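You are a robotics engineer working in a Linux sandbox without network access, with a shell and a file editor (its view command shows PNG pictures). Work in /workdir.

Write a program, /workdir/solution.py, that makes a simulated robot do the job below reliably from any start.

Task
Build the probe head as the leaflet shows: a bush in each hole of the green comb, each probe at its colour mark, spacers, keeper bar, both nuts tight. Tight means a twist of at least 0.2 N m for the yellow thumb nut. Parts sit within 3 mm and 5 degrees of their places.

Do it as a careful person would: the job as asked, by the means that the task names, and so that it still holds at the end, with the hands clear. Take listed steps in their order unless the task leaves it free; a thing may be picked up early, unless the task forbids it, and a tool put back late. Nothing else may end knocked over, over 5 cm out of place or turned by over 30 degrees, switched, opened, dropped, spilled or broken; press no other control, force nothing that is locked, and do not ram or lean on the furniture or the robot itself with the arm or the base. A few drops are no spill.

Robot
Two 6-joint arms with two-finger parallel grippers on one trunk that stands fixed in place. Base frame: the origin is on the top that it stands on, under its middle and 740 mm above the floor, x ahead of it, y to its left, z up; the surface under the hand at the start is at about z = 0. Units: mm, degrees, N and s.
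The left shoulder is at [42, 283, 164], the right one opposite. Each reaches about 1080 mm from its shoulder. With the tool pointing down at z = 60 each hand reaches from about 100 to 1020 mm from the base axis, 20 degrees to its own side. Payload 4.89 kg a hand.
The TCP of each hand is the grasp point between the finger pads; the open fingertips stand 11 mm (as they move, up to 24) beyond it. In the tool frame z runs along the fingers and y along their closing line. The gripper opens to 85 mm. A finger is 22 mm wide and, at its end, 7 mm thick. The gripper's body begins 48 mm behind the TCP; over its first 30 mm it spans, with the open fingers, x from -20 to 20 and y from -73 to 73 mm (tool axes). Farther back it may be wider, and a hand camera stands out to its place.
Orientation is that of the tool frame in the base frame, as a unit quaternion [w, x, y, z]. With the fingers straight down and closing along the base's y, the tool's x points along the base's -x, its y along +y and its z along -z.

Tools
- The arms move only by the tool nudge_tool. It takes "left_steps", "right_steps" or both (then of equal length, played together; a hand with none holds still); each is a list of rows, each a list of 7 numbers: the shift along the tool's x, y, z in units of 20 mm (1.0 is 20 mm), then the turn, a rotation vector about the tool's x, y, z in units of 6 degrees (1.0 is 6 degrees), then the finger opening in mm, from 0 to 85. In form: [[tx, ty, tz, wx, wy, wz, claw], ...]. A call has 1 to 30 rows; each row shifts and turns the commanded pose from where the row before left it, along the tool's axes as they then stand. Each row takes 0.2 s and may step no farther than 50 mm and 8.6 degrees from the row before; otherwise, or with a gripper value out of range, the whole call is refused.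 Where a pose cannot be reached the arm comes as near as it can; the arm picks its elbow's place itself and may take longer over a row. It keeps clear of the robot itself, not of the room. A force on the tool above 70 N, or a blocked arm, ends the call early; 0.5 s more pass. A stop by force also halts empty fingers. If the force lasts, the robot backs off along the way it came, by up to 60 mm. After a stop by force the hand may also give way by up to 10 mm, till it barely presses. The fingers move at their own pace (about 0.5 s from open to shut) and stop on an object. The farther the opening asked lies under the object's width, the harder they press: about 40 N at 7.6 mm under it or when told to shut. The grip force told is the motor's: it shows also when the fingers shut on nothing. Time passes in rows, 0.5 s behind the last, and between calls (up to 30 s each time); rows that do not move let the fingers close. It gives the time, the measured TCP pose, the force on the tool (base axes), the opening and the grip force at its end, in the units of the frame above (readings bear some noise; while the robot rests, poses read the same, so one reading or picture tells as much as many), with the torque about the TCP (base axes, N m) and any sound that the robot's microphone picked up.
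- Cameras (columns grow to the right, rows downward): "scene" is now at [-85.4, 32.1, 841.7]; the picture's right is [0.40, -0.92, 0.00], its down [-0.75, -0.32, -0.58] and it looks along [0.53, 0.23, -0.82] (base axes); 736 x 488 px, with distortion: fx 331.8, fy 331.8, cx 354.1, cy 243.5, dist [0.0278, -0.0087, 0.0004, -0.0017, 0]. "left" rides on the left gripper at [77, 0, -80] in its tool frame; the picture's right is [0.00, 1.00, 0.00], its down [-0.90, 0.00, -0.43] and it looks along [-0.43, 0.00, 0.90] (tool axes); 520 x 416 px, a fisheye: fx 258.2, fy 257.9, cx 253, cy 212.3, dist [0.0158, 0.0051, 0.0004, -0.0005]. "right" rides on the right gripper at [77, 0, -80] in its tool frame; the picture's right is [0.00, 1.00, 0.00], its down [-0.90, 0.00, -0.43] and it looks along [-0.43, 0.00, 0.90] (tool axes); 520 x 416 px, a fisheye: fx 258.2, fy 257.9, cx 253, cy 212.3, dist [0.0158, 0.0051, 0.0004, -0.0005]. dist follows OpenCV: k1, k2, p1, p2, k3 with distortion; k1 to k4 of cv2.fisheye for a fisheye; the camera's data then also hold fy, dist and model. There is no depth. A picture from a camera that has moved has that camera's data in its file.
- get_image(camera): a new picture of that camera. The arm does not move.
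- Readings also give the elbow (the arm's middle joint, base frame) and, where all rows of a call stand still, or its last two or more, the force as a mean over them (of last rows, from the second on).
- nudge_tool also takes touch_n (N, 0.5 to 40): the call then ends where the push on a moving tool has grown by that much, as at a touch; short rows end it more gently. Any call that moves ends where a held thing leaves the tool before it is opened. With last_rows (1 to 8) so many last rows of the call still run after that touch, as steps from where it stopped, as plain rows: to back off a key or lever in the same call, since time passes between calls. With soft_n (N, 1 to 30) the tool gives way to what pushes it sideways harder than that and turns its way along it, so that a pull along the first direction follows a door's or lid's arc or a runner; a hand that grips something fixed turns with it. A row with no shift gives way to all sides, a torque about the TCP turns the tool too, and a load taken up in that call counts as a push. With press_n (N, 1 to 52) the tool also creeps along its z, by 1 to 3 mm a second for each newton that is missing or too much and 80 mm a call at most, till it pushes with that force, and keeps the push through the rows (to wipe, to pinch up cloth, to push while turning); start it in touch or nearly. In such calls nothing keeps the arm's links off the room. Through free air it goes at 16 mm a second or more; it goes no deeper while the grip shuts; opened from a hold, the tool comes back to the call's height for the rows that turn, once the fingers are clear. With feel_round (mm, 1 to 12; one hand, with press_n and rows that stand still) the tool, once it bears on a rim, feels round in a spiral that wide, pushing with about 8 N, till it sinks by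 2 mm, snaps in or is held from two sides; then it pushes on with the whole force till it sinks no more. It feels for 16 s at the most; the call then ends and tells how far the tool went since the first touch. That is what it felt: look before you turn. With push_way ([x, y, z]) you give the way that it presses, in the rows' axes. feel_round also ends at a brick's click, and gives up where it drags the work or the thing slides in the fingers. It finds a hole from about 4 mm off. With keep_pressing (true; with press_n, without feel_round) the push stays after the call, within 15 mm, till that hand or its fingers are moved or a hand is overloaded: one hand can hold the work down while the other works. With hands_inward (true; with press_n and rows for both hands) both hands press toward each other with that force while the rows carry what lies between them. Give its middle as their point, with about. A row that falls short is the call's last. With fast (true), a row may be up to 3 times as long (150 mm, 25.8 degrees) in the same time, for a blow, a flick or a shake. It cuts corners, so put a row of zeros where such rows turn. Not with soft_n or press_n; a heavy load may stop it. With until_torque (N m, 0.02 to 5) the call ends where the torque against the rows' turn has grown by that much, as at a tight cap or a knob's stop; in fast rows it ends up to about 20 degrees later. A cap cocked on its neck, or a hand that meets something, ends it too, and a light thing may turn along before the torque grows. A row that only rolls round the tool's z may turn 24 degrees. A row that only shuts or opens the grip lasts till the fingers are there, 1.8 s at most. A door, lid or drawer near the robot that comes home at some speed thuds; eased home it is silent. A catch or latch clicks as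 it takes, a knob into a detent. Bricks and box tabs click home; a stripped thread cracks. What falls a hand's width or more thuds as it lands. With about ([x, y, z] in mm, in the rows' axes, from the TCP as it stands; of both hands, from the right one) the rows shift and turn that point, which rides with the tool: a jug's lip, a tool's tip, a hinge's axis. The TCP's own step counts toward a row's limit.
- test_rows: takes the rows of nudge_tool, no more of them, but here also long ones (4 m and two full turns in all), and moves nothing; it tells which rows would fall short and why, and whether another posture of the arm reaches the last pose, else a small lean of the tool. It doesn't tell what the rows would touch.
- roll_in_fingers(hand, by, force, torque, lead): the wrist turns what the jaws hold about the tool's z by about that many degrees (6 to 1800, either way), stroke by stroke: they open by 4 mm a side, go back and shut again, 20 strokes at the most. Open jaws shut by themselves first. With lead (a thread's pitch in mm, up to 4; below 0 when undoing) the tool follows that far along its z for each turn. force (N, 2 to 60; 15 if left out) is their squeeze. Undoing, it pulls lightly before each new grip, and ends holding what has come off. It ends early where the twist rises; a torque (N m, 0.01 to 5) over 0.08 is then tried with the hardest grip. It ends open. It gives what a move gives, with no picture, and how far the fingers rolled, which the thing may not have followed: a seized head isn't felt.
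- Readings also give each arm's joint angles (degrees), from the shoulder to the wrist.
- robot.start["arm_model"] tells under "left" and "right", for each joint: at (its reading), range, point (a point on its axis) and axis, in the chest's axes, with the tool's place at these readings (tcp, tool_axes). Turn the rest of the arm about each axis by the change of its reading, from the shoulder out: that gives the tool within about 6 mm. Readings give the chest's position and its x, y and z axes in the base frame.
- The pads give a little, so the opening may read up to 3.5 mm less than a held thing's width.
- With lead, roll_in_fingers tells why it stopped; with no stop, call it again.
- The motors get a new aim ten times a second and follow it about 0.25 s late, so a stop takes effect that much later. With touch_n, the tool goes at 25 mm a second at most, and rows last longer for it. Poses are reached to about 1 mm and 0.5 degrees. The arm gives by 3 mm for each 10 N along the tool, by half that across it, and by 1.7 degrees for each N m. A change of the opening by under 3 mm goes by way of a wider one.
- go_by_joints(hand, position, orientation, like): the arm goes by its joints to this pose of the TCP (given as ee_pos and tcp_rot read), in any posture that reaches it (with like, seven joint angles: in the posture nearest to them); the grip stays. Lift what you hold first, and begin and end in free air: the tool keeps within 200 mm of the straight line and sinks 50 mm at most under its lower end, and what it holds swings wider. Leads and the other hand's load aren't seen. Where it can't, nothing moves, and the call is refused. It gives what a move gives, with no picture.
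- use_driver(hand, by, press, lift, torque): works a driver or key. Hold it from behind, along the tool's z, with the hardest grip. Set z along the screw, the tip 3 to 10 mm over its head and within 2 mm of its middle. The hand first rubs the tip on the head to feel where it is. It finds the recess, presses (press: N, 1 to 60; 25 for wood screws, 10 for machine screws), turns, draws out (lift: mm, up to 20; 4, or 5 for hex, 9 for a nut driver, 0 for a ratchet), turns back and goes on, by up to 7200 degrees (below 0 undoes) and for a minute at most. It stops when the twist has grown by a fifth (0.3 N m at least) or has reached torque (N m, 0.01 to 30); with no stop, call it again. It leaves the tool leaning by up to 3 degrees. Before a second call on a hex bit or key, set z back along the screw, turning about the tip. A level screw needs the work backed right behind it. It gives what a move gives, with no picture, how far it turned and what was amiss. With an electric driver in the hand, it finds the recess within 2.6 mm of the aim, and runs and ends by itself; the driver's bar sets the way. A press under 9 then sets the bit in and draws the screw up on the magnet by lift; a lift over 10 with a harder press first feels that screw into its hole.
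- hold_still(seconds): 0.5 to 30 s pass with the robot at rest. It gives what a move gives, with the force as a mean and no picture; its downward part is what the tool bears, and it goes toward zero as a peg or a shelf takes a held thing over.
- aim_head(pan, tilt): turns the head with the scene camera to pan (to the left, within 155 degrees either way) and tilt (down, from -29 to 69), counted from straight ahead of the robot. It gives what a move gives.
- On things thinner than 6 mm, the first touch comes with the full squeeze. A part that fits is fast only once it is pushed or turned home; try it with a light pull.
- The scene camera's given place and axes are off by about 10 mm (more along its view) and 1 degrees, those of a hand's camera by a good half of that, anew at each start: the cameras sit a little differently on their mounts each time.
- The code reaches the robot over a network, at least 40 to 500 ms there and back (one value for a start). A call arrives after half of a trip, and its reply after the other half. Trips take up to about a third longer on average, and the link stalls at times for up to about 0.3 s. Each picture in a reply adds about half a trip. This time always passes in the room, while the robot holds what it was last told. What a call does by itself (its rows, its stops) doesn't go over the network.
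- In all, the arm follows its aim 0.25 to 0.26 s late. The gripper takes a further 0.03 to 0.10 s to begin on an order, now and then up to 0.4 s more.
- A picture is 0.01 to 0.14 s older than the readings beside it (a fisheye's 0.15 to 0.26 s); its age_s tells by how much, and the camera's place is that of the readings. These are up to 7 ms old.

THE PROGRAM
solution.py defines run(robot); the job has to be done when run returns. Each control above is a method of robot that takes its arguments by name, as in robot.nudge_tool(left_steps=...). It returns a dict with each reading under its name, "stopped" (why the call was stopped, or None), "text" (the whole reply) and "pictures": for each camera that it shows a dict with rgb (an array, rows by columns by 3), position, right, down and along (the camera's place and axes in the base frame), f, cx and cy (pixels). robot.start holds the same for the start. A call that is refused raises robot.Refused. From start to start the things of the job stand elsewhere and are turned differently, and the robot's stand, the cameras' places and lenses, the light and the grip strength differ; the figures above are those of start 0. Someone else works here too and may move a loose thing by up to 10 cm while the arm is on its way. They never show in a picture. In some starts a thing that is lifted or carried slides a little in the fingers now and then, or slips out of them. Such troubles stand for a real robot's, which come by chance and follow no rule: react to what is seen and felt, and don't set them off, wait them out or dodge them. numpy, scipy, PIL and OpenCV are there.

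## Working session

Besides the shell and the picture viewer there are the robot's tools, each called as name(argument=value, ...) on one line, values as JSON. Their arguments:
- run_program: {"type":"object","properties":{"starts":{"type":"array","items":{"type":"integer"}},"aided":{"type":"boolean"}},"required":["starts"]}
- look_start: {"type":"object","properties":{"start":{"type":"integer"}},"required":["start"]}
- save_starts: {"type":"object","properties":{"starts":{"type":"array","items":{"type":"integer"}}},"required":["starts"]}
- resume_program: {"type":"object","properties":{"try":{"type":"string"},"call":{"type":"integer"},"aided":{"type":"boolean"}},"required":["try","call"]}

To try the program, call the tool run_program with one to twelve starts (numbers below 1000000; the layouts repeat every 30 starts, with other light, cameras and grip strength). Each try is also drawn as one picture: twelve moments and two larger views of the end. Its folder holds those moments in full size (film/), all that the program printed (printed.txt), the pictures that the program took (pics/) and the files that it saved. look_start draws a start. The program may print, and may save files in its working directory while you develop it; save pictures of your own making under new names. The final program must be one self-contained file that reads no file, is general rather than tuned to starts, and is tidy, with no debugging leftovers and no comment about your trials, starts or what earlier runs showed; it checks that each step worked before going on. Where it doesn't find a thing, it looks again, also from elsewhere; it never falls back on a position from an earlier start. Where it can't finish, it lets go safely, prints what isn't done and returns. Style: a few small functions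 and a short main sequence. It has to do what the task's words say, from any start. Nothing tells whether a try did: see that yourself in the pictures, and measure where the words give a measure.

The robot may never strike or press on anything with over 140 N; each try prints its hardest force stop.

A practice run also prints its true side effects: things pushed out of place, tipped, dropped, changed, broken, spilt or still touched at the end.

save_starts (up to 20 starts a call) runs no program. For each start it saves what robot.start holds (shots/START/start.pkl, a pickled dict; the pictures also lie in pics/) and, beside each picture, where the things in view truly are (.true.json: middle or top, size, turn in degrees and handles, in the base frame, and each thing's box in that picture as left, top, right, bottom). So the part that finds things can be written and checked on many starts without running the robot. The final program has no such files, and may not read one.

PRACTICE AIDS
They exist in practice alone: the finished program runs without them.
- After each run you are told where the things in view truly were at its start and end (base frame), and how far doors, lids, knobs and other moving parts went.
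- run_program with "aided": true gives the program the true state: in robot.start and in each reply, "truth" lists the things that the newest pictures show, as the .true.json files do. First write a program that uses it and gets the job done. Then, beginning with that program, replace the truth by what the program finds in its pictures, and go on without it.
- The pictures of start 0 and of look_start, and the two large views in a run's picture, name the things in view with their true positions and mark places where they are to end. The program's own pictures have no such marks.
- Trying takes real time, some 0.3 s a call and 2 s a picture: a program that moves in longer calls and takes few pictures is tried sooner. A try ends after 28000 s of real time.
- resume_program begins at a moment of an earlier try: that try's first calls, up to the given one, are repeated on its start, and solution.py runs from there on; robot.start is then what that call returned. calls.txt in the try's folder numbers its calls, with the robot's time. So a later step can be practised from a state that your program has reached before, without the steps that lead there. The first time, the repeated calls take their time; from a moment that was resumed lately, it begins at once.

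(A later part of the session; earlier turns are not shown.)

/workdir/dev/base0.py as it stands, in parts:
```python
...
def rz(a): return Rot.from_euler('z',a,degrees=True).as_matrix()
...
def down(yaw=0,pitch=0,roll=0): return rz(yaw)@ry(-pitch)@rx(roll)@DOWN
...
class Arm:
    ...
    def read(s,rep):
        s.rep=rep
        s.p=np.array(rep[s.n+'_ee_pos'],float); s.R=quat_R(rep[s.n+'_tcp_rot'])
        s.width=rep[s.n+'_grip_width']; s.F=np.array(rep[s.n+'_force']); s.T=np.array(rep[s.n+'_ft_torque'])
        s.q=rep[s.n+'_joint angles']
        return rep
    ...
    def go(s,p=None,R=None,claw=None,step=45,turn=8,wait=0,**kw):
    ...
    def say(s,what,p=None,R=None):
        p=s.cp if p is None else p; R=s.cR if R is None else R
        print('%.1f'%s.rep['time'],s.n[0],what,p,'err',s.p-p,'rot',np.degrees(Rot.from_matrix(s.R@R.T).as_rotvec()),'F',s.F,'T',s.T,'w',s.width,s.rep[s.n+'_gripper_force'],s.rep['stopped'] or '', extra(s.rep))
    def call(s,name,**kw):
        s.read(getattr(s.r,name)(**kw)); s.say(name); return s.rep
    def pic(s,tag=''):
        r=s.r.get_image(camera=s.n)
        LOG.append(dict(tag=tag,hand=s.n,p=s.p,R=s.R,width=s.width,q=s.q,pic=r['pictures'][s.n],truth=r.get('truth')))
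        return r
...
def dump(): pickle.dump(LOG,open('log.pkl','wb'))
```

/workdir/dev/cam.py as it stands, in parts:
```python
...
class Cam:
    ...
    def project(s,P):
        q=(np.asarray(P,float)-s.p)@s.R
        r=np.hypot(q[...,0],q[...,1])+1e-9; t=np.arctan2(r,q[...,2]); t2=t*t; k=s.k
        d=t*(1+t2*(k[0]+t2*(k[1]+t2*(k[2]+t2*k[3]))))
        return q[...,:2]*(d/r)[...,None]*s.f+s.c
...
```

View /tmp/a.png

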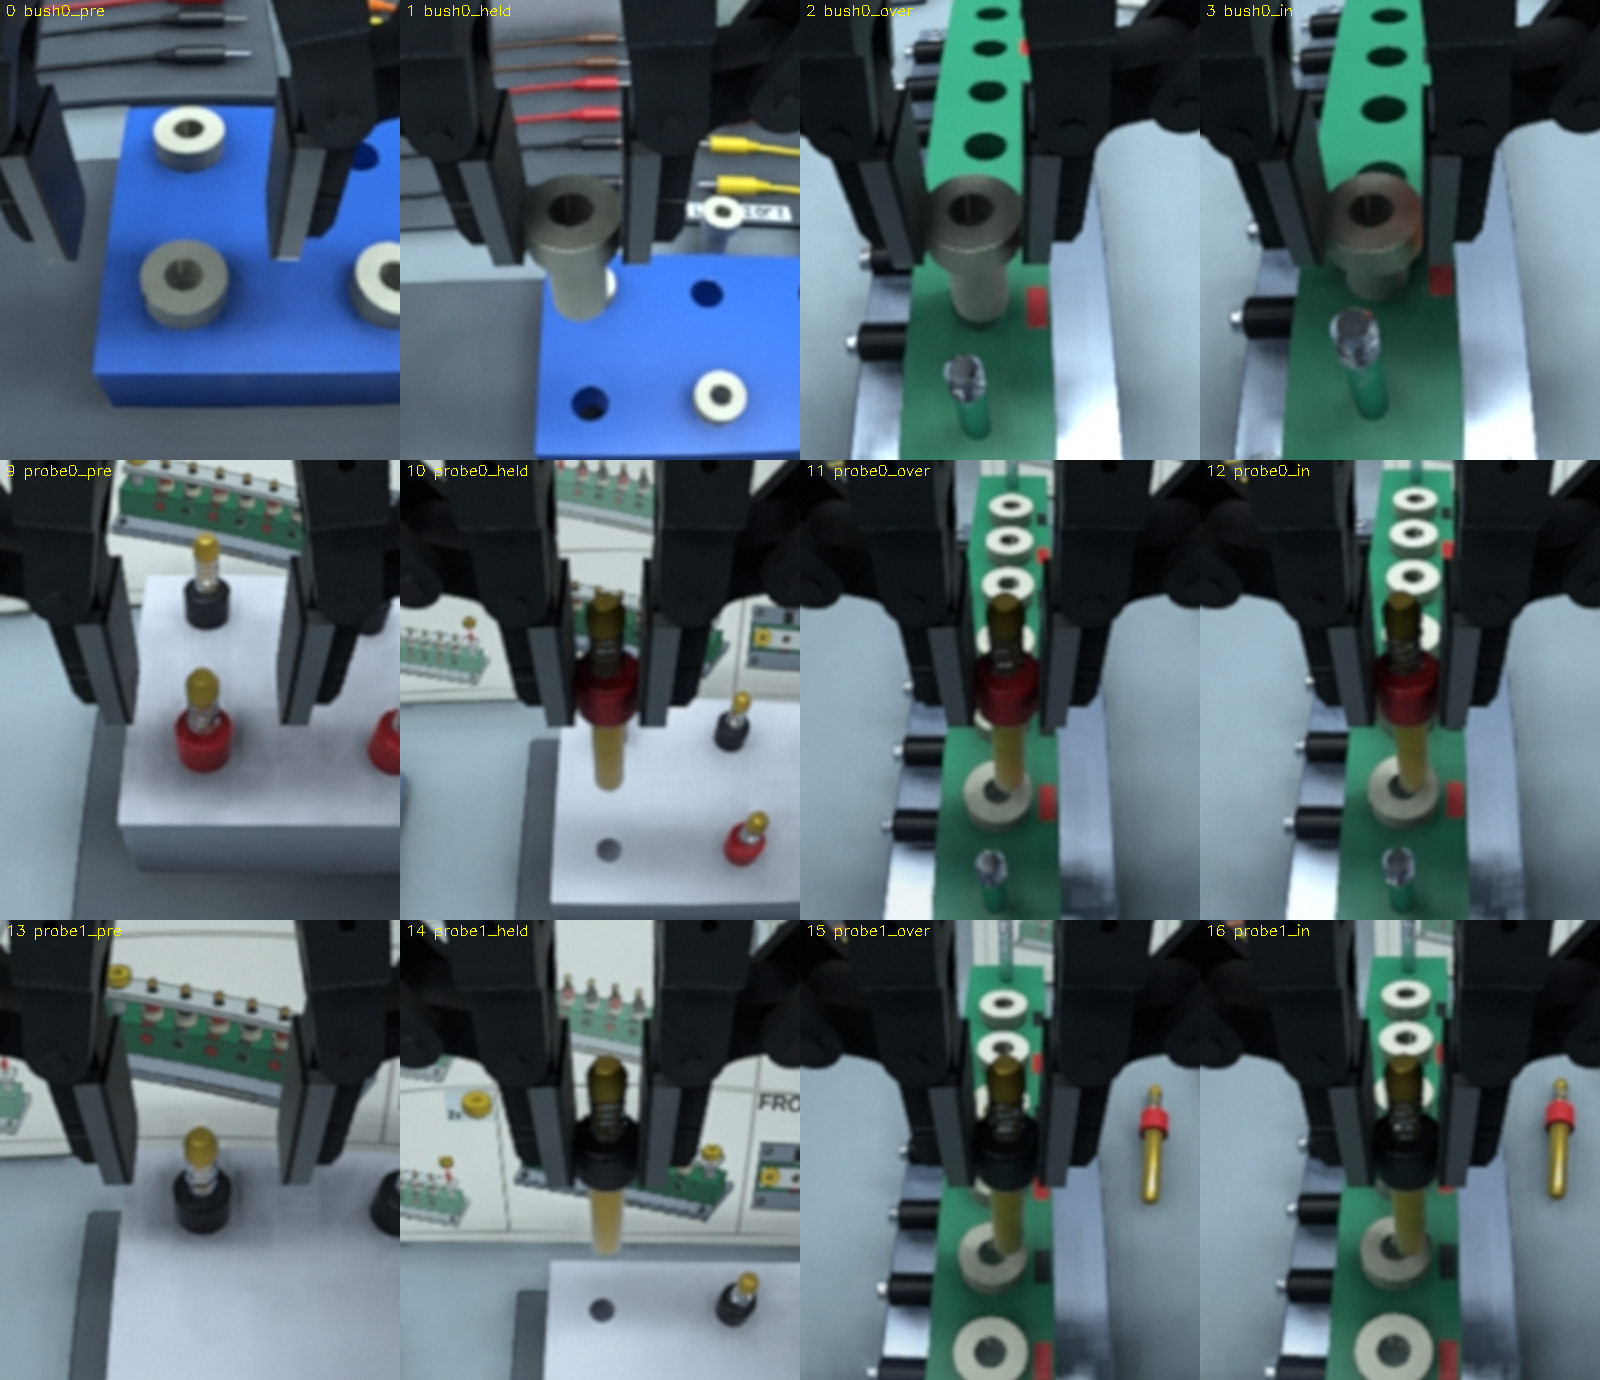

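```bash
cd /workdir; cat > dev/ortho.py <<'E'
import sys; sys.path.insert(0,'dev')
from cam import *
def ortho(cam,O,ex,ey,xr,yr,s=5,grid=10,label=''):
    xs=np.arange(xr[0],xr[1],1/s); ys=np.arange(yr[1],yr[0],-1/s)
    P=np.array(O,float)+xs[None,:,None]*np.array(ex,float)+ys[:,None,None]*np.array(ey,float)
    uv=cam.project(P).astype(np.float32)
    im=cv2.remap(np.ascontiguousarray(cam.pic['rgb'][...,::-1]),uv[...,0],uv[...,1],cv2.INTER_CUBIC)
    for x in np.arange(np.ceil(xr[0]/grid)*grid,xr[1],grid):
        for y in np.arange(np.ceil(yr[0]/grid)*grid,yr[1],grid):
            cv2.circle(im,(int((x-xr[0])*s),int((yr[1]-y)*s)),1,(255,0,255),-1)
        if x%(2*grid)==0: cv2.putText(im,'%d'%x,(int((x-xr[0])*s),10),0,0.4,(0,255,255),1)
    for y in np.arange(np.ceil(yr[0]/grid)*grid,yr[1],grid):
        if y%(2*grid)==0: cv2.putText(im,'%d'%y,(0,int((yr[1]-y)*s)),0,0.4,(0,255,255),1)
    return im
def stack(ims):
    w=max(i.shape[1] for i in ims)
    return np.vstack([cv2.copyMakeBorder(i,0,4,0,w-i.shape[1],0) for i in ims])
E
cat > /tmp/o.py <<'E'
import sys; sys.path.insert(0,'dev')
from ortho import *
log=pickle.load(open('runs/003_start7/log.pkl','rb'))
fx=np.array([1.46,7.45,-4.18,0.16,-0.38,0.5]); fl=np.array([-0.52,-1.65,-4.31,-0.33,0.18,-0.07])
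a=np.radians(-2.06); ex=np.array([np.cos(a),np.sin(a),0]); ey=np.array([-np.sin(a),np.cos(a),0]); C=np.array([286.97,76.33,0])
ims=[ortho(Cam(log[4]['pic'],fx),C,ex,[0,0,1],(-155,155),(45,105)),
 ortho(Cam(log[11]['pic'],fx),C+22*ey,ex,[0,0,1],(-155,155),(0,60)),
 ortho(Cam(log[6]['pic'],fx),C+[0,0,38],ex,ey,(-155,155),(-60,60)),
 ortho(Cam(log[25]['pic'],fl),[298,455,26],[0,1,0],[-1,0,0],(-155,155),(-30,30)),
 np.hstack([ortho(Cam(log[14]['pic'],fx),[368,-165,0],[0,-1,0],[0,0,1],(-30,30),(35,95)),
 ortho(Cam(log[18]['pic'],fx),[168,-165,24],[0,-1,0],[1,0,0],(-30,30),(-30,30)),
 ortho(Cam(log[18]['pic'],fx),[150,-248,16],[0,-1,0],[1,0,0],(-30,30),(-30,30)),
 ortho(Cam(log[27]['pic'],fl),[400,296,38],[0,-1,0],[1,0,0],(-30,30),(-30,30)),
 ortho(Cam(log[28]['pic'],fl),[400,296,0],[-0.643,-0.766,0],[0,0,1],(-30,30),(-10,50))])]
cv2.imwrite('/tmp/a.png',stack(ims))
E
python3 /tmp/o.py; grep -h -o '{"name": "yellow[^}]*}' -r shots | head -3; python3 -c "
import pickle
for l in pickle.load(open('runs/003_start7/log.pkl','rb')):
    print([t for t in l['truth'] if 'nut' in t['name']][:2]) if l['tag']=='parts' and l['hand']=='right' else 0" | sort -u | tail -3
```

```text
[]
```

View /tmp/a.png

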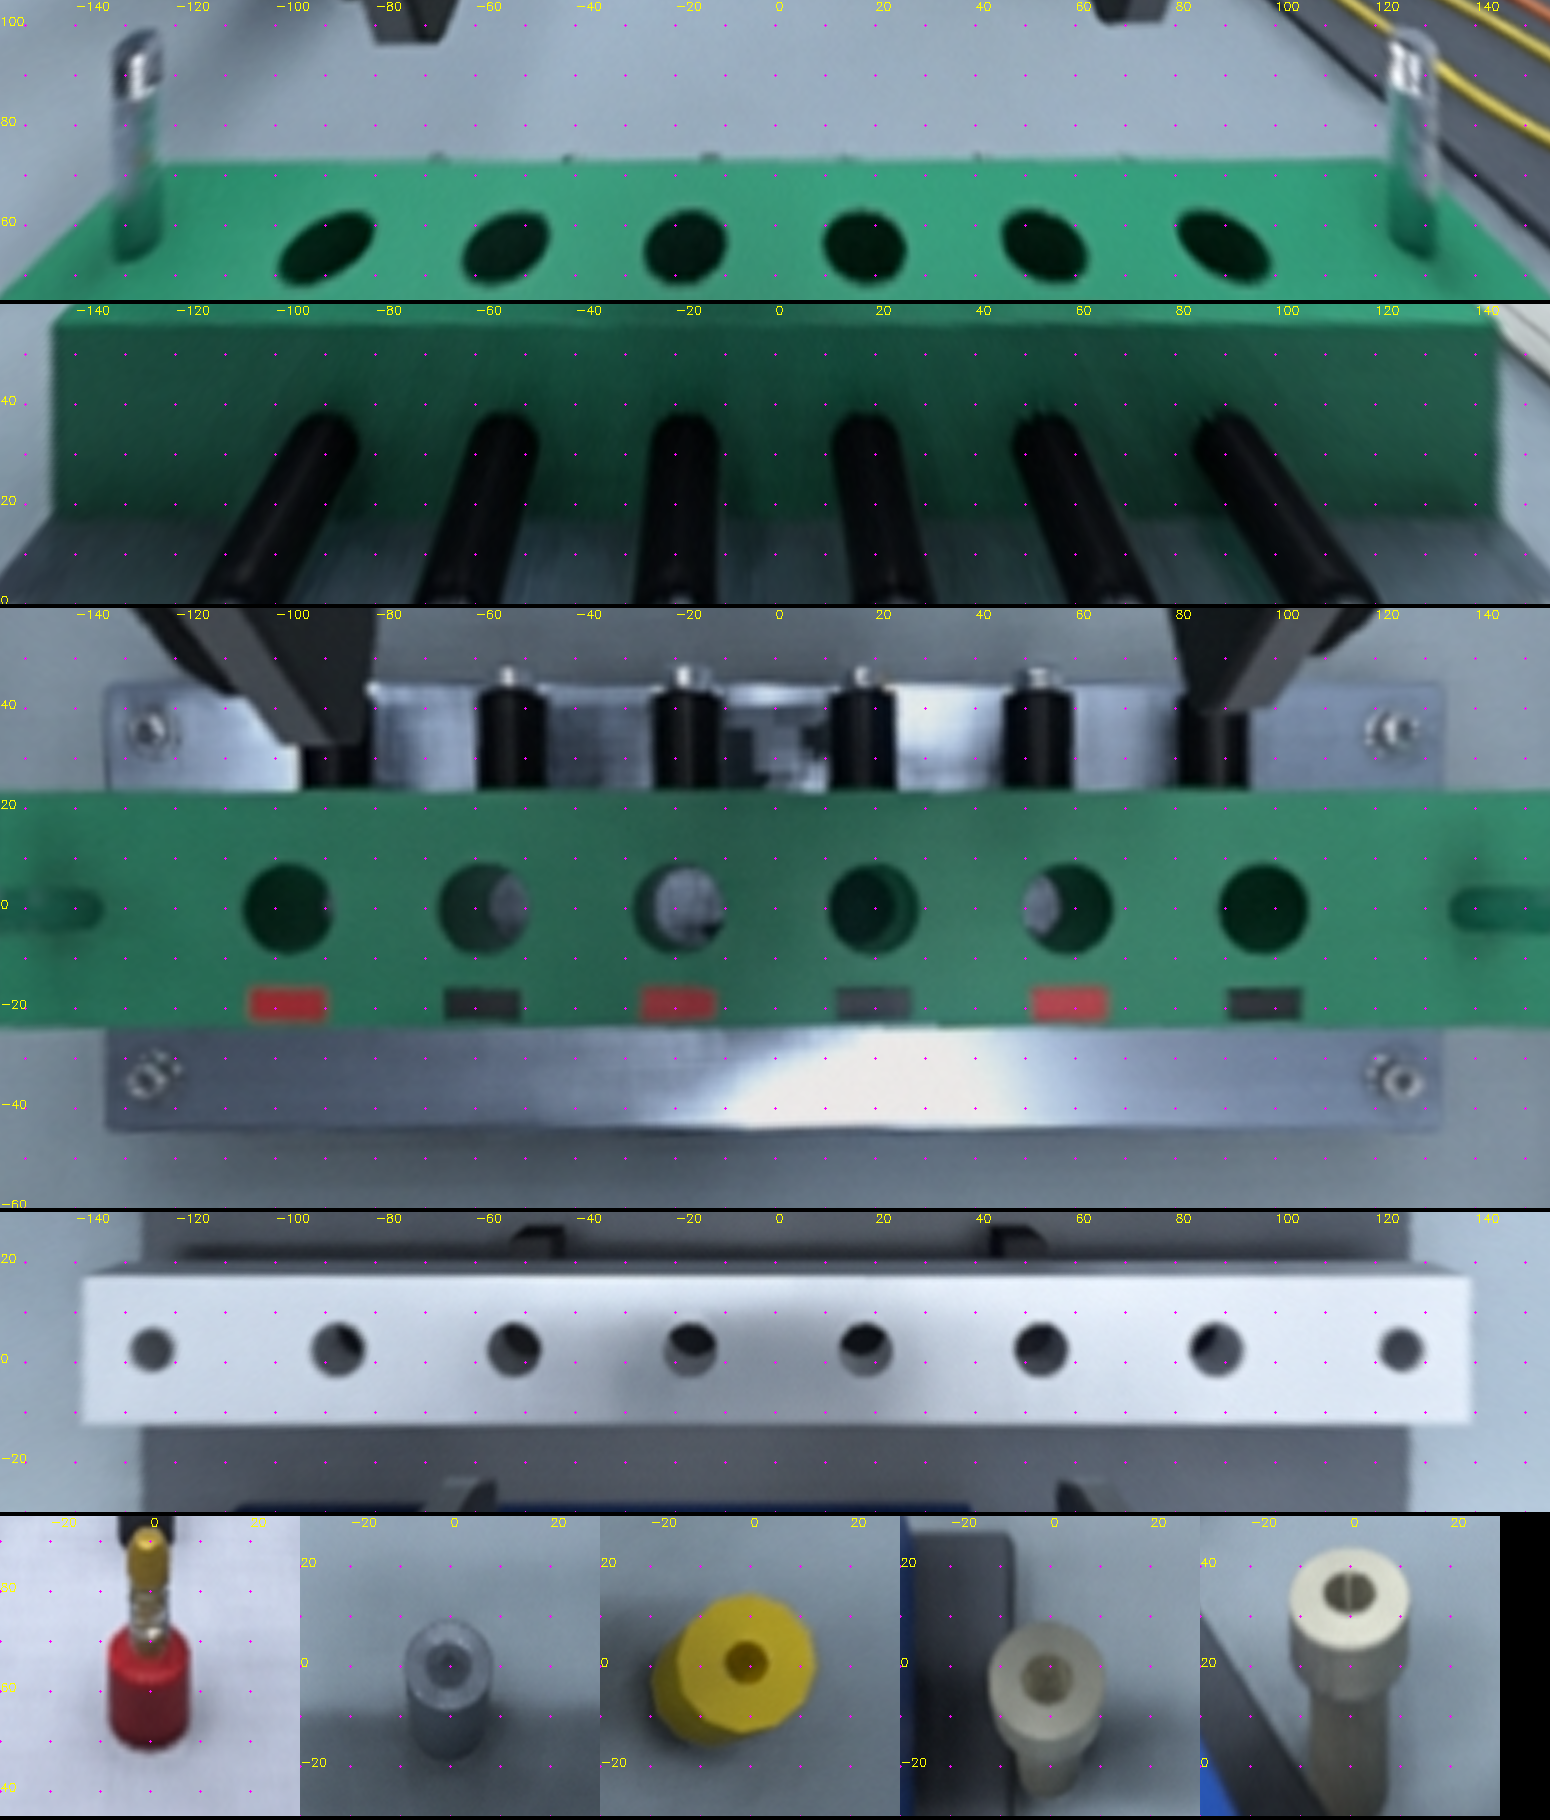

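```bash
cd /workdir && python3 -c "
import pickle
for s in ('7','37'): print(pickle.load(open(f'runs/004_start{s}/log.pkl','rb'))[-1]['pic']['f'])"
cat dev/base0.py > solution.py; cat >> solution.py <<'E'

C=np.array([286.5,76.3,0]); YAW=-2.06
def at(x,z): return C+rz(YAW)@[x,0,z]
def sync(A): A.cp,A.cR=A.p.copy(),A.R.copy()
def pick(A,p,z,yaw,opening,tag):
    A.go([p[0],p[1],170],down(yaw),claw=opening)
    A.go([p[0],p[1],z+25],wait=2)
    A.go([p[0],p[1],z],step=10,wait=2)
    A.go(claw=0)
    A.go([p[0],p[1],170],step=25,wait=1)
    if tag: A.pic(tag+'_held')
def put(A,x,z0,z1,yaw,opening,tag,release=True):
    A.go(at(x,170),down(yaw))
    A.go(at(x,z0+5),wait=3)
    if tag: A.pic(tag+'_over')
    A.go(at(x,z1-4),step=3,touch_n=3)
    if A.p[2]>z1+6:
        A.read(A.r.nudge_tool(**{A.n+'_steps':[[0,0,0,0,0,0,A.claw]]*2},press_n=8,feel_round=3)); A.say('feel'); sync(A)
    if tag: A.pic(tag+'_in')
    if release:
        A.go(claw=opening)
        A.go(at(x,170),step=25)
def e1(robot,L,Rr,own):
    pick(Rr,(263,-145),44,0,36,'sp'); put(Rr,-128,134,92,YAW,34,'sp')
    pick(Rr,(168,-165),36,0,36,''); put(Rr,128,134,92,YAW,34,'')
    Rr.go([250,-200,200])
    L.go([400,400,250],down(-90))
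    pick(L,(298,455),42.5,-90,50,'bar'); put(L,0,122.5,104.5,YAW,46,'bar')
    L.go([400,330,250],down(0))
    pick(Rr,(150,-248),27,0,46,'nut'); put(Rr,-128,125,125,YAW,44,'nut',False)
    if not own:
        for i in range(4):
            r=Rr.call('roll_in_fingers',hand='right',by=360 if i==0 else 1800,lead=1.25,torque=0.35); print(Rr.q); sync(Rr)
            r=Rr.pic('roll'); print([t for t in r['truth'] if 'nut' in t['name'] or 'comb' in t['name']])
            if Rr.p[2]<116: break
    else:
        def turn(by,claw,**kw):
            n=int(np.ceil(abs(by)/24))
            Rr.read(robot.nudge_tool(right_steps=[[0,0,0,0,0,by/n/6,claw]]*n,**kw)); sync(Rr); Rr.say('turn'); print(Rr.q)
        turn(-130,0,press_n=4)
        for i in range(10):
            turn(288,0,press_n=4,until_torque=0.35)
            if Rr.rep['stopped']: break
            Rr.go(claw=40); turn(-288,40); Rr.go(claw=0)
        Rr.go(claw=40)
        r=Rr.pic('roll'); print([t for t in r['truth'] if 'nut' in t['name'] or 'comb' in t['name']])
    Rr.go(Rr.cp+[0,0,60]); Rr.go(at(0,170),down(YAW+90),wait=1); Rr.pic('end')
def e2(robot,L,Rr):
    L.go([400,420,250],down(0))
    first=True
    for r in (140,170,200,230,260):
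        for yaw in (0,45,90,135,180,-45,-90,-135):
            out=[]
            for pitch in (-45,-20,0,20):
                cp,cR=L.cp,L.cR
                R=down(yaw,pitch)
                rows=L.rows([400,420,250],down(yaw*0.99),85,500,200); L.cR=down(yaw*0.99)
                rows+=L.rows([60+r,420,200],R,85,500,200); L.cp,L.cR=np.array([60+r,420,200.]),R
                rows+=L.rows([60+r,420,45],R,85,500,200); L.cp,L.cR=cp,cR
                t=robot.test_rows(left_steps=rows)
                if first: print({k:v for k,v in t.items() if k!='truth'}); first=False
                print('T',r,yaw,pitch,t['text'].replace('\n',' | '))
    Rr.go([450,-100,200],down(0,0,0)); L.go([450,230,200],down(0),claw=40)
    Rr.go([450,-20,180],down(90,62),claw=85,wait=2); Rr.pic('hand')
    L.go([450,230,200],down(90),wait=2); Rr.pic('hand')
    L.go([450,230,200],down(90),claw=85,wait=2); Rr.pic('hand')
    L.go([500,300,300],down(0),claw=85,wait=2); 
    Rr.go([280,170,170],down(135,62),claw=85,wait=2); Rr.pic('shoulder')
def e3(robot,L,Rr):
    L.go([520,400,356])
    Rr.go([255,216,160],down(-49),claw=66); Rr.go([255,216,64],wait=2); Rr.go(claw=0); Rr.call('hold_still',seconds=0.6)
    Rr.go([255,216,76],step=4,wait=4); Rr.pic('lift')
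    Rr.go([255,130,76],down(-10),step=12,turn=5,wait=3)
    Rr.go([255,130,60],step=3,touch_n=15); Rr.go(claw=66); Rr.go([255,130,160]); Rr.pic('moved')
    Rr.go([255,130,64],wait=2); Rr.go(claw=0)
    for i in range(3): Rr.go(Rr.cp+[0,-4,0],step=2,wait=2)
    for i in range(3): Rr.go(Rr.cp+[4,0,0],step=2,wait=2)
    for i in range(3): Rr.go(R=down(-10+3*(i+1)),turn=1,wait=2)
    Rr.go(claw=66); Rr.go([255,130,160]); Rr.go([350,-200,250],down(0))
    L.go([368,575,100],down(0)); L.go([368,575,250])
def e4(robot,L,Rr):
    Rr.go([400,-100,200])
    def eased(p,n):
        t=np.linspace(0,1,n+1); u=t**3*(10-15*t+6*t*t); p=np.array(p,float)
        rows=[[*map(float,Rr.cR.T@(p-Rr.cp)*d/20),0,0,0,85] for d in np.diff(u)]
        Rr.read(robot.nudge_tool(right_steps=rows)); Rr.cp=p; Rr.say('eased')
    for k in range(2):
        Rr.go([250,100,200]); 
        for i in range(3): Rr.call('hold_still',seconds=0.5)
        Rr.go([250,100,140]); 
        for i in range(2): Rr.call('hold_still',seconds=0.5)
        Rr.go([400,-100,200],wait=3)
        for i in range(2): Rr.call('hold_still',seconds=0.5)
        eased([250,100,200],10)
        for i in range(2): Rr.call('hold_still',seconds=0.5)
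        eased([250,100,140],5)
        for i in range(2): Rr.call('hold_still',seconds=0.5)
        eased([400,-100,200],10)
        for i in range(2): Rr.call('hold_still',seconds=0.5)
    e1(robot,L,Rr,True)
def run(robot):
  try:
    L=Arm(robot,'left'); Rr=Arm(robot,'right')
    cx=[t for t in robot.start['truth'] if 'comb' in t['name']][0]['centre'][0]
    f=robot.start['pictures']['right']['f']
    if cx==135: e2(robot,L,Rr)
    elif cx==255: e3(robot,L,Rr)
    elif abs(f-F7)<0.01: e1(robot,L,Rr,False)
    else: e4(robot,L,Rr)
  finally: dump()
E
echo "F7=$(python3 -c "
import pickle
print(pickle.load(open('runs/004_start7/log.pkl','rb'))[-1]['pic']['f'])")" >> solution.py
```

```text
258.2
258.2
```

run_program(starts=[7,37,6,0], aided=true)

```text
start 7: the program ran to its end; ended at 110 s after 63 calls; force stops 0; side effects: none; picture: runs/005_start7/film.png
truly, at the start (base frame, mm): green probe comb middle [286.0, 76.0, 49.0], turned -2.0 degrees; insulating bush middle [368.0, 475.0, 29.0], turned -90.0 degrees; red contact probe middle [368.0, -105.0, 50.0], turned -90.0 degrees; insulating bush middle [368.0, 415.0, 29.0], turned -90.0 degrees; black contact probe middle [428.0, -105.0, 50.0], turned -90.0 degrees; insulating bush middle [400.0, 296.0, 19.0], turned -141.0 degrees; red contact probe middle [368.0, -165.0, 50.0], turned -90.0 degrees; insulating bush middle [428.0, 475.0, 29.0], turned -90.0 degrees; black contact probe middle [428.0, -165.0, 50.0], turned -90.0 degrees; insulating bush middle [484.0, 400.0, 19.0], turned 50.0 degrees; red contact probe middle [368.0, -225.0, 50.0], turned -90.0 degrees; insulating bush middle [490.0, 325.0, 19.0], turned 46.0 degrees; black contact probe middle [428.0,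 -225.0, 50.0], turned -90.0 degrees; keeper bar middle [298.0, 455.0, 22.0], turned -90.0 degrees; steel spacer middle [263.0, -145.0, 20.0], turned 180.0 degrees; steel spacer middle [168.0, -165.0, 12.0], turned -78.0 degrees
truly, at the end (base frame, mm): green probe comb middle [286.0, 77.0, 49.0], turned -2.0 degrees; insulating bush middle [368.0, 475.0, 29.0], turned -90.0 degrees; red contact probe middle [368.0, -105.0, 50.0], turned -90.0 degrees; insulating bush middle [368.0, 415.0, 29.0], turned -90.0 degrees; black contact probe middle [428.0, -105.0, 50.0], turned -90.0 degrees; insulating bush middle [400.0, 296.0, 19.0], turned -141.0 degrees; red contact probe middle [368.0, -165.0, 50.0], turned -90.0 degrees; insulating bush middle [428.0, 475.0, 29.0], turned -90.0 degrees; black contact probe middle [428.0, -165.0, 50.0], turned -90.0 degrees; insulating bush middle [484.0, 400.0, 19.0], turned 50.0 degrees; red contact probe middle [368.0, -225.0, 50.0], turned -90.0 degrees; insulating bush middle [490.0, 325.0, 19.0], turned 46.0 degrees; black contact probe middle [428.0, -225.0, 50.0], turned -90.0 degrees; keeper bar middle [287.0, 77.0, 84.0], turned -2.0 degrees; yellow thumb nut middle [150.0, -248.0, 8.0], turned 56.0 degrees; yellow thumb nut middle [243.0, -329.0, 8.0], turned -67.0 degrees
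 
79.5 r go [158.58  80.9  170.  ] err [ -0.78   0.5  118.4 ] rot [-0.46 -0.22  0.11] F [ 0.2 -0.6  0.3] T [-0.01  0.01 -0.01] w 0.1 24.2  
81.0 r go [158.58  80.9  130.  ] err [ -0.58  -0.   118.  ] rot [-0.35 -0.22  0.11] F [ 0.2 -0.3  0.8] T [0.02 0.   0.  ] w 0.1 24.5  
82.6 r go [158.58  80.9  121.  ] err [ -0.48  -0.   117.7 ] rot [-0.35 -0.11  0.11] F [ 0.4 -1.3  1.4] T [-0.01  0.01  0.02] w 0.1 24.3  
95.3 r feel [158.58  80.9  121.  ] err [-1.18  0.5  37.4 ] rot [-0.35 -0.22  0.11] F [-0.4  0.5 -0.3] T [-0.05 -0.01  0.01] w 0.1 24.4  
97.8 r roll_in_fingers [157.4  81.4 158.4] err [0. 0. 0.] rot [0. 0. 0.] F [0.  0.  0.8] T [0.01 0.01 0.01] w 0.1 24.1 the jaws are shut, and hold nothing fingers rolled: 0.0 | strokes: 0 | stopped: the jaws are shut, and hold nothing
[63.9, 6.6, 0.0, 111.7, 118.0, 90.3, 65.8]
[{'name': 'green probe comb', 'centre': [286.0, 77.0, 49.0], 'size': [296.0, 100.0, 98.0], 'yaw': -2.0, 'tilt': 0, 'foot_top_z': [0.0, 98.0]}]
100.3 r roll_in_fingers [157.4  81.4 158.4] err [0. 0. 0.] rot [0. 0. 0.] F [0.4 0.3 0.1] T [ 0.02 -0.02 -0.05] w 0.1 23.5 the jaws are shut, and hold nothing fingers rolled: 0.0 | strokes: 0 | stopped: the jaws are shut, and hold nothing
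[63.9, 6.6, 0.0, 111.7, 118.0, 90.3, 65.8]
[{'name': 'green probe comb', 'centre': [286.0, 77.0, 49.0], 'size': [296.0, 100.0, 98.0], 'yaw': -2.0, 'tilt': 0, 'foot_top_z': [0.0, 98.0]}]
102.8 r roll_in_fingers [157.4  81.4 158.4] err [0. 0. 0.] rot [0. 0. 0.] F [ 0.   0.2 -0.8] T [0.01 0.02 0.01] w 0.1 24.4 the jaws are shut, and hold nothing fingers rolled: 0.0 | strokes: 0 | stopped: the jaws are shut, and hold nothing
[63.9, 6.6, 0.0, 111.7, 118.0, 90.3, 65.8]
[{'name': 'green probe comb', 'centre': [286.0, 77.0, 49.0], 'size': [296.0, 100.0, 98.0], 'yaw': -2.0, 'tilt': 0, 'foot_top_z': [0.0, 98.0]}]
105.3 r roll_in_fingers [157.4  81.4 158.4] err [0. 0. 0.] rot [0. 0. 0.] F [0.1 0.2 1.1] T [0.   0.01 0.  ] w 0.1 24.0 the jaws are shut, and hold nothing fingers rolled: 0.0 | strokes: 0 | stopped: the jaws are shut, and hold nothing
[63.9, 6.6, 0.0, 111.7, 118.0, 90.3, 65.8]
[{'name': 'green probe comb', 'centre': [286.0, 77.0, 49.0], 'size': [296.0, 100.0, 98.0], 'yaw': -2.0, 'tilt': 0, 'foot_top_z': [0.0, 98.0]}]
106.7 r go [157.4  81.4 218.4] err [ 0.2 -1.  -0.3] rot [ 0.11 -0.    0.  ] F [-0.4  0.9  0. ] T [-0.01  0.01 -0.03] w 0.1 24.2  
110.0 r go [286.5  76.3 170. ] err [ 1.1 -0.5 -0.2] rot [ 0.49  0.48 -0.21] F [ 0.5 -0.5  0.1] T [0.04 0.02 0.02] w 0.1 24.3

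start 37: the program ran to its end; ended at 122 s after 65 calls; force stops 0; side effects: none; picture: runs/005_start37/film.png
truly, at the start (base frame, mm): green probe comb middle [286.0, 76.0, 49.0], turned -2.0 degrees; insulating bush middle [368.0, 475.0, 29.0], turned -90.0 degrees; red contact probe middle [368.0, -105.0, 50.0], turned -90.0 degrees; insulating bush middle [368.0, 415.0, 29.0], turned -90.0 degrees; black contact probe middle [428.0, -105.0, 50.0], turned -90.0 degrees; insulating bush middle [400.0, 296.0, 19.0], turned -141.0 degrees; red contact probe middle [368.0, -165.0, 50.0], turned -90.0 degrees; insulating bush middle [428.0, 475.0, 29.0], turned -90.0 degrees; black contact probe middle [428.0, -165.0, 50.0], turned -90.0 degrees; insulating bush middle [484.0, 400.0, 19.0], turned 50.0 degrees; red contact probe middle [368.0, -225.0, 50.0], turned -90.0 degrees; insulating bush middle [490.0, 325.0, 19.0], turned 46.0 degrees; black contact probe middle [428.0, -225.0, 50.0], turned -90.0 degrees; keeper bar middle [298.0, 455.0, 22.0], turned -90.0 degrees; steel spacer middle [263.0, -145.0, 20.0], turned 180.0 degrees; steel spacer middle [168.0, -165.0, 12.0], turned -78.0 degrees
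truly, at the end (base frame, mm): green probe comb middle [286.0, 76.0, 49.0], turned -2.0 degrees; insulating bush middle [368.0, 475.0, 29.0], turned -90.0 degrees; red contact probe middle [368.0, -105.0, 50.0], turned -90.0 degrees; insulating bush middle [368.0, 415.0, 29.0], turned -90.0 degrees; black contact probe middle [428.0, -105.0, 50.0], turned -90.0 degrees; insulating bush middle [400.0, 296.0, 19.0], turned -141.0 degrees; red contact probe middle [368.0, -165.0, 50.0], turned -90.0 degrees; insulating bush middle [428.0, 475.0, 29.0], turned -90.0 degrees; black contact probe middle [428.0, -165.0, 50.0], turned -90.0 degrees; insulating bush middle [484.0, 400.0, 19.0], turned 50.0 degrees; red contact probe middle [368.0, -225.0, 50.0], turned -90.0 degrees; insulating bush middle [490.0, 325.0, 19.0], turned 46.0 degrees; black contact probe middle [428.0, -225.0, 50.0], turned -90.0 degrees; keeper bar middle [286.0, 77.0, 73.0], turned -2.0 degrees; steel spacer middle [159.0, 81.0, 68.0], turned 152.0 degrees; steel spacer middle [182.0, -116.0, 12.0], turned -78.0 degrees
58.58  80.9  170.  ] err [  5.52   4.9  110.7 ] rot [-0.34  0.01  0.11] F [0.5 0.  0.4] T [-0.01  0.02 -0.01] w 0.0 18.9  
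94.6 r go [158.58  80.9  130.  ] err [  5.12   4.3  110.6 ] rot [0.   0.11 0.23] F [-0.4 -0.4  0. ] T [ 0.04 -0.02 -0.02] w 0.0 19.0  
96.0 r go [158.58  80.9  121.  ] err [  2.92   2.9  112.2 ] rot [0.   0.11 0.23] F [-0.1 -0.7 -0.5] T [-0.01 -0.02  0.02] w 0.0 18.6  
108.6 r feel [158.58  80.9  121.  ] err [ 3.12  3.3  32.6 ] rot [0.   0.11 0.23] F [-0.5  0.3 -0.2] T [ 0.02 -0.02  0.04] w 0.0 19.1  
110.8 r roll_in_fingers [161.7  84.2 153.6] err [0.  0.  0.1] rot [0. 0. 0.] F [0.2 0.  0.3] T [-0.01 -0.01  0.02] w 0.0 18.9 the jaws are shut, and hold nothing fingers rolled: 0.0 | strokes: 0 | stopped: the jaws are shut, and hold nothing
[63.5, 7.3, 0.0, 111.7, 118.9, 90.0, 65.4]
[{'name': 'green probe comb', 'centre': [286.0, 76.0, 49.0], 'size': [296.0, 100.0, 98.0], 'yaw': -2.0, 'tilt': 0, 'foot_top_z': [0.0, 98.0]}]
113.1 r roll_in_fingers [161.7  84.2 153.7] err [0. 0. 0.] rot [0. 0. 0.] F [ 0.  -0.1 -0.2] T [-0.01  0.   -0.01] w 0.0 19.3 the jaws are shut, and hold nothing fingers rolled: 0.0 | strokes: 0 | stopped: the jaws are shut, and hold nothing
[63.5, 7.3, 0.0, 111.7, 118.9, 90.0, 65.4]
[{'name': 'green probe comb', 'centre': [286.0, 76.0, 49.0], 'size': [296.0, 100.0, 98.0], 'yaw': -2.0, 'tilt': 0, 'foot_top_z': [0.0, 98.0]}]
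115.4 r roll_in_fingers [161.7  84.2 153.7] err [ 0.   0.  -0.1] rot [0. 0. 0.] F [0.9 0.7 0.6] T [0.03 0.   0.02] w 0.0 19.1 the jaws are shut, and hold nothing fingers rolled: 0.0 | strokes: 0 | stopped: the jaws are shut, and hold nothing
[63.5, 7.3, 0.0, 111.7, 118.9, 90.0, 65.4]
[{'name': 'green probe comb', 'centre': [286.0, 76.0, 49.0], 'size': [296.0, 100.0, 98.0], 'yaw': -2.0, 'tilt': 0, 'foot_top_z': [0.0, 98.0]}]
117.6 r roll_in_fingers [161.7  84.2 153.6] err [0.  0.  0.1] rot [0. 0. 0.] F [ 0.2 -0.1 -0.2] T [0.01 0.02 0.02] w 0.0 18.9 the jaws are shut, and hold nothing fingers rolled: 0.0 | strokes: 0 | stopped: the jaws are shut, and hold nothing
[63.5, 7.3, 0.0, 111.7, 118.9, 90.0, 65.4]
[{'name': 'green probe comb', 'centre': [286.0, 76.0, 49.0], 'size': [296.0, 100.0, 98.0], 'yaw': -2.0, 'tilt': 0, 'foot_top_z': [0.0, 98.0]}]
118.8 r go [161.7  84.2 213.7] err [-3.6 -0.9 -0.6] rot [-0.   -0.11  0.  ] F [ 0.2 -0.4 -0.2] T [-0.02 -0.01 -0.01] w 0.0 18.9  
122.0 r go [286.5  76.3 170. ] err [-1.  -1.9 -0.9] rot [ 0.24 -0.09 -0.21] F [-0.1  0.  -0.2] T [ 0.   -0.01 -0.01] w 0.0 18.8

start 6: the program ran to its end; ended at 35 s after 172 calls; force stops 0; side effects: none; picture: runs/005_start6/film.png
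truly, at the start (base frame, mm): green probe comb middle [135.0, 131.0, 49.0], turned -9.0 degrees; insulating bush middle [268.0, 475.0, 29.0], turned -90.0 degrees; red contact probe middle [268.0, -105.0, 50.0], turned -90.0 degrees; insulating bush middle [268.0, 415.0, 29.0], turned -90.0 degrees; black contact probe middle [328.0, -105.0, 50.0], turned -90.0 degrees; insulating bush middle [268.0, 355.0, 29.0], turned -90.0 degrees; red contact probe middle [268.0, -165.0, 50.0], turned -90.0 degrees; insulating bush middle [374.0, 512.0, 19.0], turned 85.0 degrees; black contact probe middle [328.0, -165.0, 50.0], turned -90.0 degrees; insulating bush middle [368.0, 372.0, 19.0], turned 76.0 degrees; red contact probe middle [268.0, -225.0, 50.0], turned -90.0 degrees; insulating bush middle [387.0, 325.0, 19.0], turned 105.0 degrees; black contact probe middle [328.0, -225.0, 50.0], turned -90.0 degrees; keeper bar middle [198.0, 455.0, 22.0], turned -90.0 degrees; steel spacer middle [93.0, -93.0, 12.0], turned -145.0 degrees; steel spacer middle [188.0, -193.0, 20.0], turned 15.0 degrees
truly, at the end (base frame, mm): green probe comb middle [135.0, 131.0, 49.0], turned -9.0 degrees; insulating bush middle [268.0, 475.0, 29.0], turned -90.0 degrees; red contact probe middle [268.0, -105.0, 50.0], turned -90.0 degrees; insulating bush middle [268.0, 415.0, 29.0], turned -90.0 degrees; black contact probe middle [328.0, -105.0, 50.0], turned -90.0 degrees; insulating bush middle [268.0, 355.0, 29.0], turned -90.0 degrees; red contact probe middle [268.0, -165.0, 50.0], turned -90.0 degrees; insulating bush middle [374.0, 512.0, 19.0], turned 85.0 degrees; black contact probe middle [328.0, -165.0, 50.0], turned -90.0 degrees; insulating bush middle [368.0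, 372.0, 19.0], turned 76.0 degrees; red contact probe middle [268.0, -225.0, 50.0], turned -90.0 degrees; insulating bush middle [387.0, 325.0, 19.0], turned 105.0 degrees; black contact probe middle [328.0, -225.0, 50.0], turned -90.0 degrees; keeper bar middle [198.0, 455.0, 22.0], turned -90.0 degrees; steel spacer middle [93.0, -93.0, 12.0], turned -145.0 degrees; steel spacer middle [188.0, -193.0, 20.0], turned 15.0 degrees
posture reaches the last pose from here; it does with the tool turned by [-15.0, 0.0, -4.0] degrees about the base axes)
T 260 135 0 every row is in reach
T 260 135 20 every row is in reach
T 260 180 -45 left hand would fall short: row 2, 3 (row 2: the arm would meet the robot's body; short by 26.0 mm and 13.0 degrees; no clear posture reaches the last pose from here; it does with the tool turned by [0.0, 30.0, 0.0] degrees about the base axes)
T 260 180 -20 left hand would fall short: row 3 (row 3: the arm would meet the robot's body; short by 69.0 mm and 0.0 degrees; another posture of the arm reaches the last pose)
T 260 180 0 every row is in reach
T 260 180 20 every row is in reach
T 260 -45 -45 every row is in reach
T 260 -45 -20 every row is in reach
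T 260 -45 0 every row is in reach
T 260 -45 20 left hand would fall short: row 3 (row 3: the arm would meet the robot's body; short by 91.0 mm and 0.0 degrees; no clear posture reaches the last pose from here; it does with the tool turned by [-10.0, 10.0, -5.0] degrees about the base axes)
T 260 -90 -45 every row is in reach
T 260 -90 -20 every row is in reach
T 260 -90 0 every row is in reach
T 260 -90 20 every row is in reach
T 260 -135 -45 left hand would fall short: row 3 (row 3: the arm would meet the robot's body; short by 155.0 mm and 0.0 degrees; another posture of the arm reaches the last pose)
T 260 -135 -20 left hand would fall short: row 3 (row 3: the arm would meet the robot's body; short by 62.0 mm and 0.0 degrees; another posture of the arm reaches the last pose)
T 260 -135 0 every row is in reach
T 260 -135 20 every row is in reach
18.0 r go [ 450. -100.  200.] err [ 1.3 -0.2  1.6] rot [-0.34  0.    0.  ] F [0.8 0.6 0.3] T [-0.04 -0.03 -0.04] w 85.0 0.0  
19.6 l go [450. 230. 200.] err [-1.3 -0.5 -0.6] rot [0.23 0.23 0.  ] F [ 0.2 -0.5  0.9] T [-0.02  0.03 -0.01] w 40.3 0.0  
23.4 r go [450. -20. 180.] err [-0.4 -0.5  0.7] rot [-0.02 -0.28 -0.17] F [-0.4  0.2  0.8] T [-0.05 -0.16 -0.05] w 85.0 0.1  
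26.9 l go [450. 230. 200.] err [ 0.6 -0.2 -0.2] rot [-0.08  0.08  0.  ] F [ 0.7 -0.3 -1.2] T [ 0.   -0.01  0.  ] w 40.3 0.0  
28.7 l go [450. 230. 200.] err [ 0.5 -0.2 -0.3] rot [-0.08  0.08  0.  ] F [-0.2 -0.4 -0.3] T [ 0.03  0.02 -0.02] w 85.3 0.0  
32.2 l go [500. 300. 300.] err [0.2 0.7 0.8] rot [ 0.23 -0.23  0.  ] F [0.2 0.1 0.1] T [-0.01 -0.01  0.  ] w 85.3 0.1  
34.4 r go [280. 170. 170.] err [ 0.2  1.1 -2.6] rot [ 0.05 -0.01  0.1 ] F [ 0.7  0.3 -0.2] T [ 0.01  0.01 -0.02] w 85.0 0.1

start 0: the program ran to its end; ended at 50 s after 28 calls; force stops 0; side effects: none; picture: runs/005_start0/film.png
truly, at the start (base frame, mm): green probe comb middle [255.0, 216.0, 49.0], turned -49.0 degrees; insulating bush middle [368.0, 575.0, 29.0], turned -90.0 degrees; red contact probe middle [368.0, -5.0, 50.0], turned -90.0 degrees; insulating bush middle [368.0, 515.0, 29.0], turned -90.0 degrees; black contact probe middle [428.0, -5.0, 50.0], turned -90.0 degrees; insulating bush middle [395.0, 391.0, 19.0], turned -128.0 degrees; red contact probe middle [368.0, -65.0, 50.0], turned -90.0 degrees; insulating bush middle [487.0, 615.0, 19.0], turned -148.0 degrees; black contact probe middle [428.0, -65.0, 50.0], turned -90.0 degrees; insulating bush middle [428.0, 515.0, 29.0], turned -90.0 degrees; red contact probe middle [368.0, -125.0, 50.0], turned -90.0 degrees; insulating bush middle [468.0, 396.0, 19.0], turned -79.0 degrees; black contact probe middle [428.0, -125.0, 50.0], turned -90.0 degrees; keeper bar middle [298.0, 555.0, 22.0], turned -90.0 degrees; steel spacer middle [331.0, 16.0, 20.0], turned -5.0 degrees; steel spacer middle [236.0, -33.0, 12.0], turned 174.0 degrees
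truly, at the end (base frame, mm): green probe comb middle [263.0, 118.0, 49.0], turned -8.0 degrees; insulating bush middle [368.0, 575.0, 29.0], turned -90.0 degrees; red contact probe middle [368.0, -5.0, 50.0], turned -90.0 degrees; insulating bush middle [368.0, 515.0, 29.0], turned -90.0 degrees; black contact probe middle [428.0, -5.0, 50.0], turned -90.0 degrees; insulating bush middle [395.0, 391.0, 19.0], turned -128.0 degrees; red contact probe middle [368.0, -65.0, 50.0], turned -90.0 degrees; insulating bush middle [487.0, 615.0, 19.0], turned -148.0 degrees; black contact probe middle [428.0, -65.0, 50.0], turned -90.0 degrees; insulating bush middle [428.0, 515.0, 29.0], turned -90.0 degrees; red contact probe middle [368.0, -125.0, 50.0], turned -90.0 degrees; insulating bush middle [468.0, 396.0, 19.0], turned -79.0 degrees; black contact probe middle [428.0, -125.0, 50.0], turned -90.0 degrees; keeper bar middle [298.0, 555.0, 22.0], turned -90.0 degrees; steel spacer middle [331.0, 16.0, 20.0], turned -5.0 degrees; steel spacer middle [236.0, -33.0, 12.0], turned 174.0 degrees
0.5  -1.1 -21.9] T [0.03 0.07 0.02] w 44.0 39.8  the left upper arm leant on something, up to 7 N
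18.7 r go [255. 130.  60.] err [ 0.1 -0.1  3. ] rot [ 0.59  0.18 -0.21] F [-2.1 -3.6 -9.9] T [0.33 0.2  0.  ] w 44.0 40.1  
20.4 r go [255. 130.  60.] err [ 0.  -0.2  3.4] rot [ 0.47  0.07 -0.21] F [-0.7  0.9 -0.5] T [-0.02 -0.04 -0.02] w 65.6 0.0  
21.7 r go [255. 130. 160.] err [ 2.5 -0.6  1.9] rot [ 0.1  -0.12 -0.21] F [ 0.7 -0.9  0.3] T [ 0.    0.03 -0.01] w 65.6 0.2  
23.9 r go [255. 130.  64.] err [ 1.9  0.7 -0.4] rot [ 0.    0.   -0.21] F [-0.9 -0.1 -0.3] T [0.03 0.02 0.01] w 65.6 0.1  
25.5 r go [255. 130.  64.] err [ 1.7 -0.6 -0.3] rot [-0.22  0.13 -0.1 ] F [-3.  -9.5  3. ] T [ 0.33  0.01 -0.03] w 44.1 39.7  
27.1 r go [255. 126.  64.] err [ 1.7  3.  -0.4] rot [-0.11  0.01 -0.1 ] F [-0.3 10.1 -0.6] T [-0.06 -0.02 -0.08] w 44.1 39.4  
28.6 r go [255. 122.  64.] err [ 1.2  4.2 -0.5] rot [ 0.23 -0.02 -0.1 ] F [0.8 9.6 0.3] T [0.22 0.09 0.1 ] w 44.1 39.6  
30.2 r go [255. 118.  64.] err [ 0.8  4.3 -0.4] rot [ 0.34 -0.03 -0.1 ] F [-2.   9.2 -0.7] T [ 0.4  -0.18 -0.26] w 44.1 39.6  
31.7 r go [259. 118.  64.] err [-2.4  2.8 -0.4] rot [0.03 0.34 0.02] F [-10.2   4.9   2.3] T [-0.25  0.09 -0.07] w 44.1 39.9  
33.3 r go [263. 118.  64.] err [-5.4  2.2 -0.4] rot [-0.17  0.71  0.02] F [-14.7   3.7   3.7] T [-0.55  0.37 -0.12] w 44.1 39.9  
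34.9 r go [267. 118.  64.] err [-4.8  1.1 -0.7] rot [-0.03  0.92  0.24] F [-15.6   3.5   0.5] T [0.36 0.22 0.04] w 44.1 40.1  
36.6 r go [267. 118.  64.] err [-3.8  0.4 -0.8] rot [ 0.04  0.69 -1.72] F [-10.4   2.3   0.3] T [-0.66 -0.01 -1.16] w 44.1 39.9  
38.6 r go [267. 118.  64.] err [-1.9 -0.2 -1.3] rot [ 0.02  0.57 -1.96] F [-10.2  -3.8   7. ] T [ 0.33  0.32 -1.23] w 44.8 39.9  
40.5 r go [267. 118.  64.] err [-1.2 -0.2 -1.5] rot [ 0.12  0.23 -2.55] F [-4.9 -0.6  3.4] T [-0.04  0.05 -1.59] w 45.9 39.4  
42.1 r go [267. 118.  64.] err [-1.1 -0.2 -1.5] rot [ 0.12  0.23 -2.44] F [ 0.4 -0.3 -0.4] T [-0.03  0.    0.03] w 66.1 0.0  
43.4 r go [255. 130. 160.] err [ 1.5 -0.5 -1.1] rot [0.   0.23 0.2 ] F [-0.7  0.1 -0.4] T [-0.01  0.    0.  ] w 66.1 0.1  
45.8 r go [ 350. -200.  250.] err [-1.  -0.1 -2.4] rot [ 0.46 -0.11 -0.11] F [-0.3  0.2  1.4] T [-0.01 -0.02  0.04] w 66.1 0.0  
48.1 l go [368. 575. 100.] err [-1.9 -2.3 -0.1] rot [-0.34 -0.11  0.  ] F [-0.9 -1.1 -0.2] T [ 0.   -0.03 -0.01] w 85.2 0.2  
49.7 l go [368. 575. 250.] err [-0.3 -1.3 -0.3] rot [ 0.11 -0.11  0.  ] F [-0.6 -0.4 -0.3] T [ 0.01 -0.02  0.02] w 85.2 0.1
```

```bash
cd /workdir; ls -l --time-style=full-iso runs | tail -4
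```

```text
drwxr-xr-x 4 agent agent 4096 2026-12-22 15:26:25.375317467 +0000 005_start0
drwxr-xr-x 4 agent agent 4096 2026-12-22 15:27:27.875314661 +0000 005_start37
drwxr-xr-x 4 agent agent 4096 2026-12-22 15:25:21.655320329 +0000 005_start6
drwxr-xr-x 4 agent agent 4096 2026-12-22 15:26:56.819316055 +0000 005_start7
```

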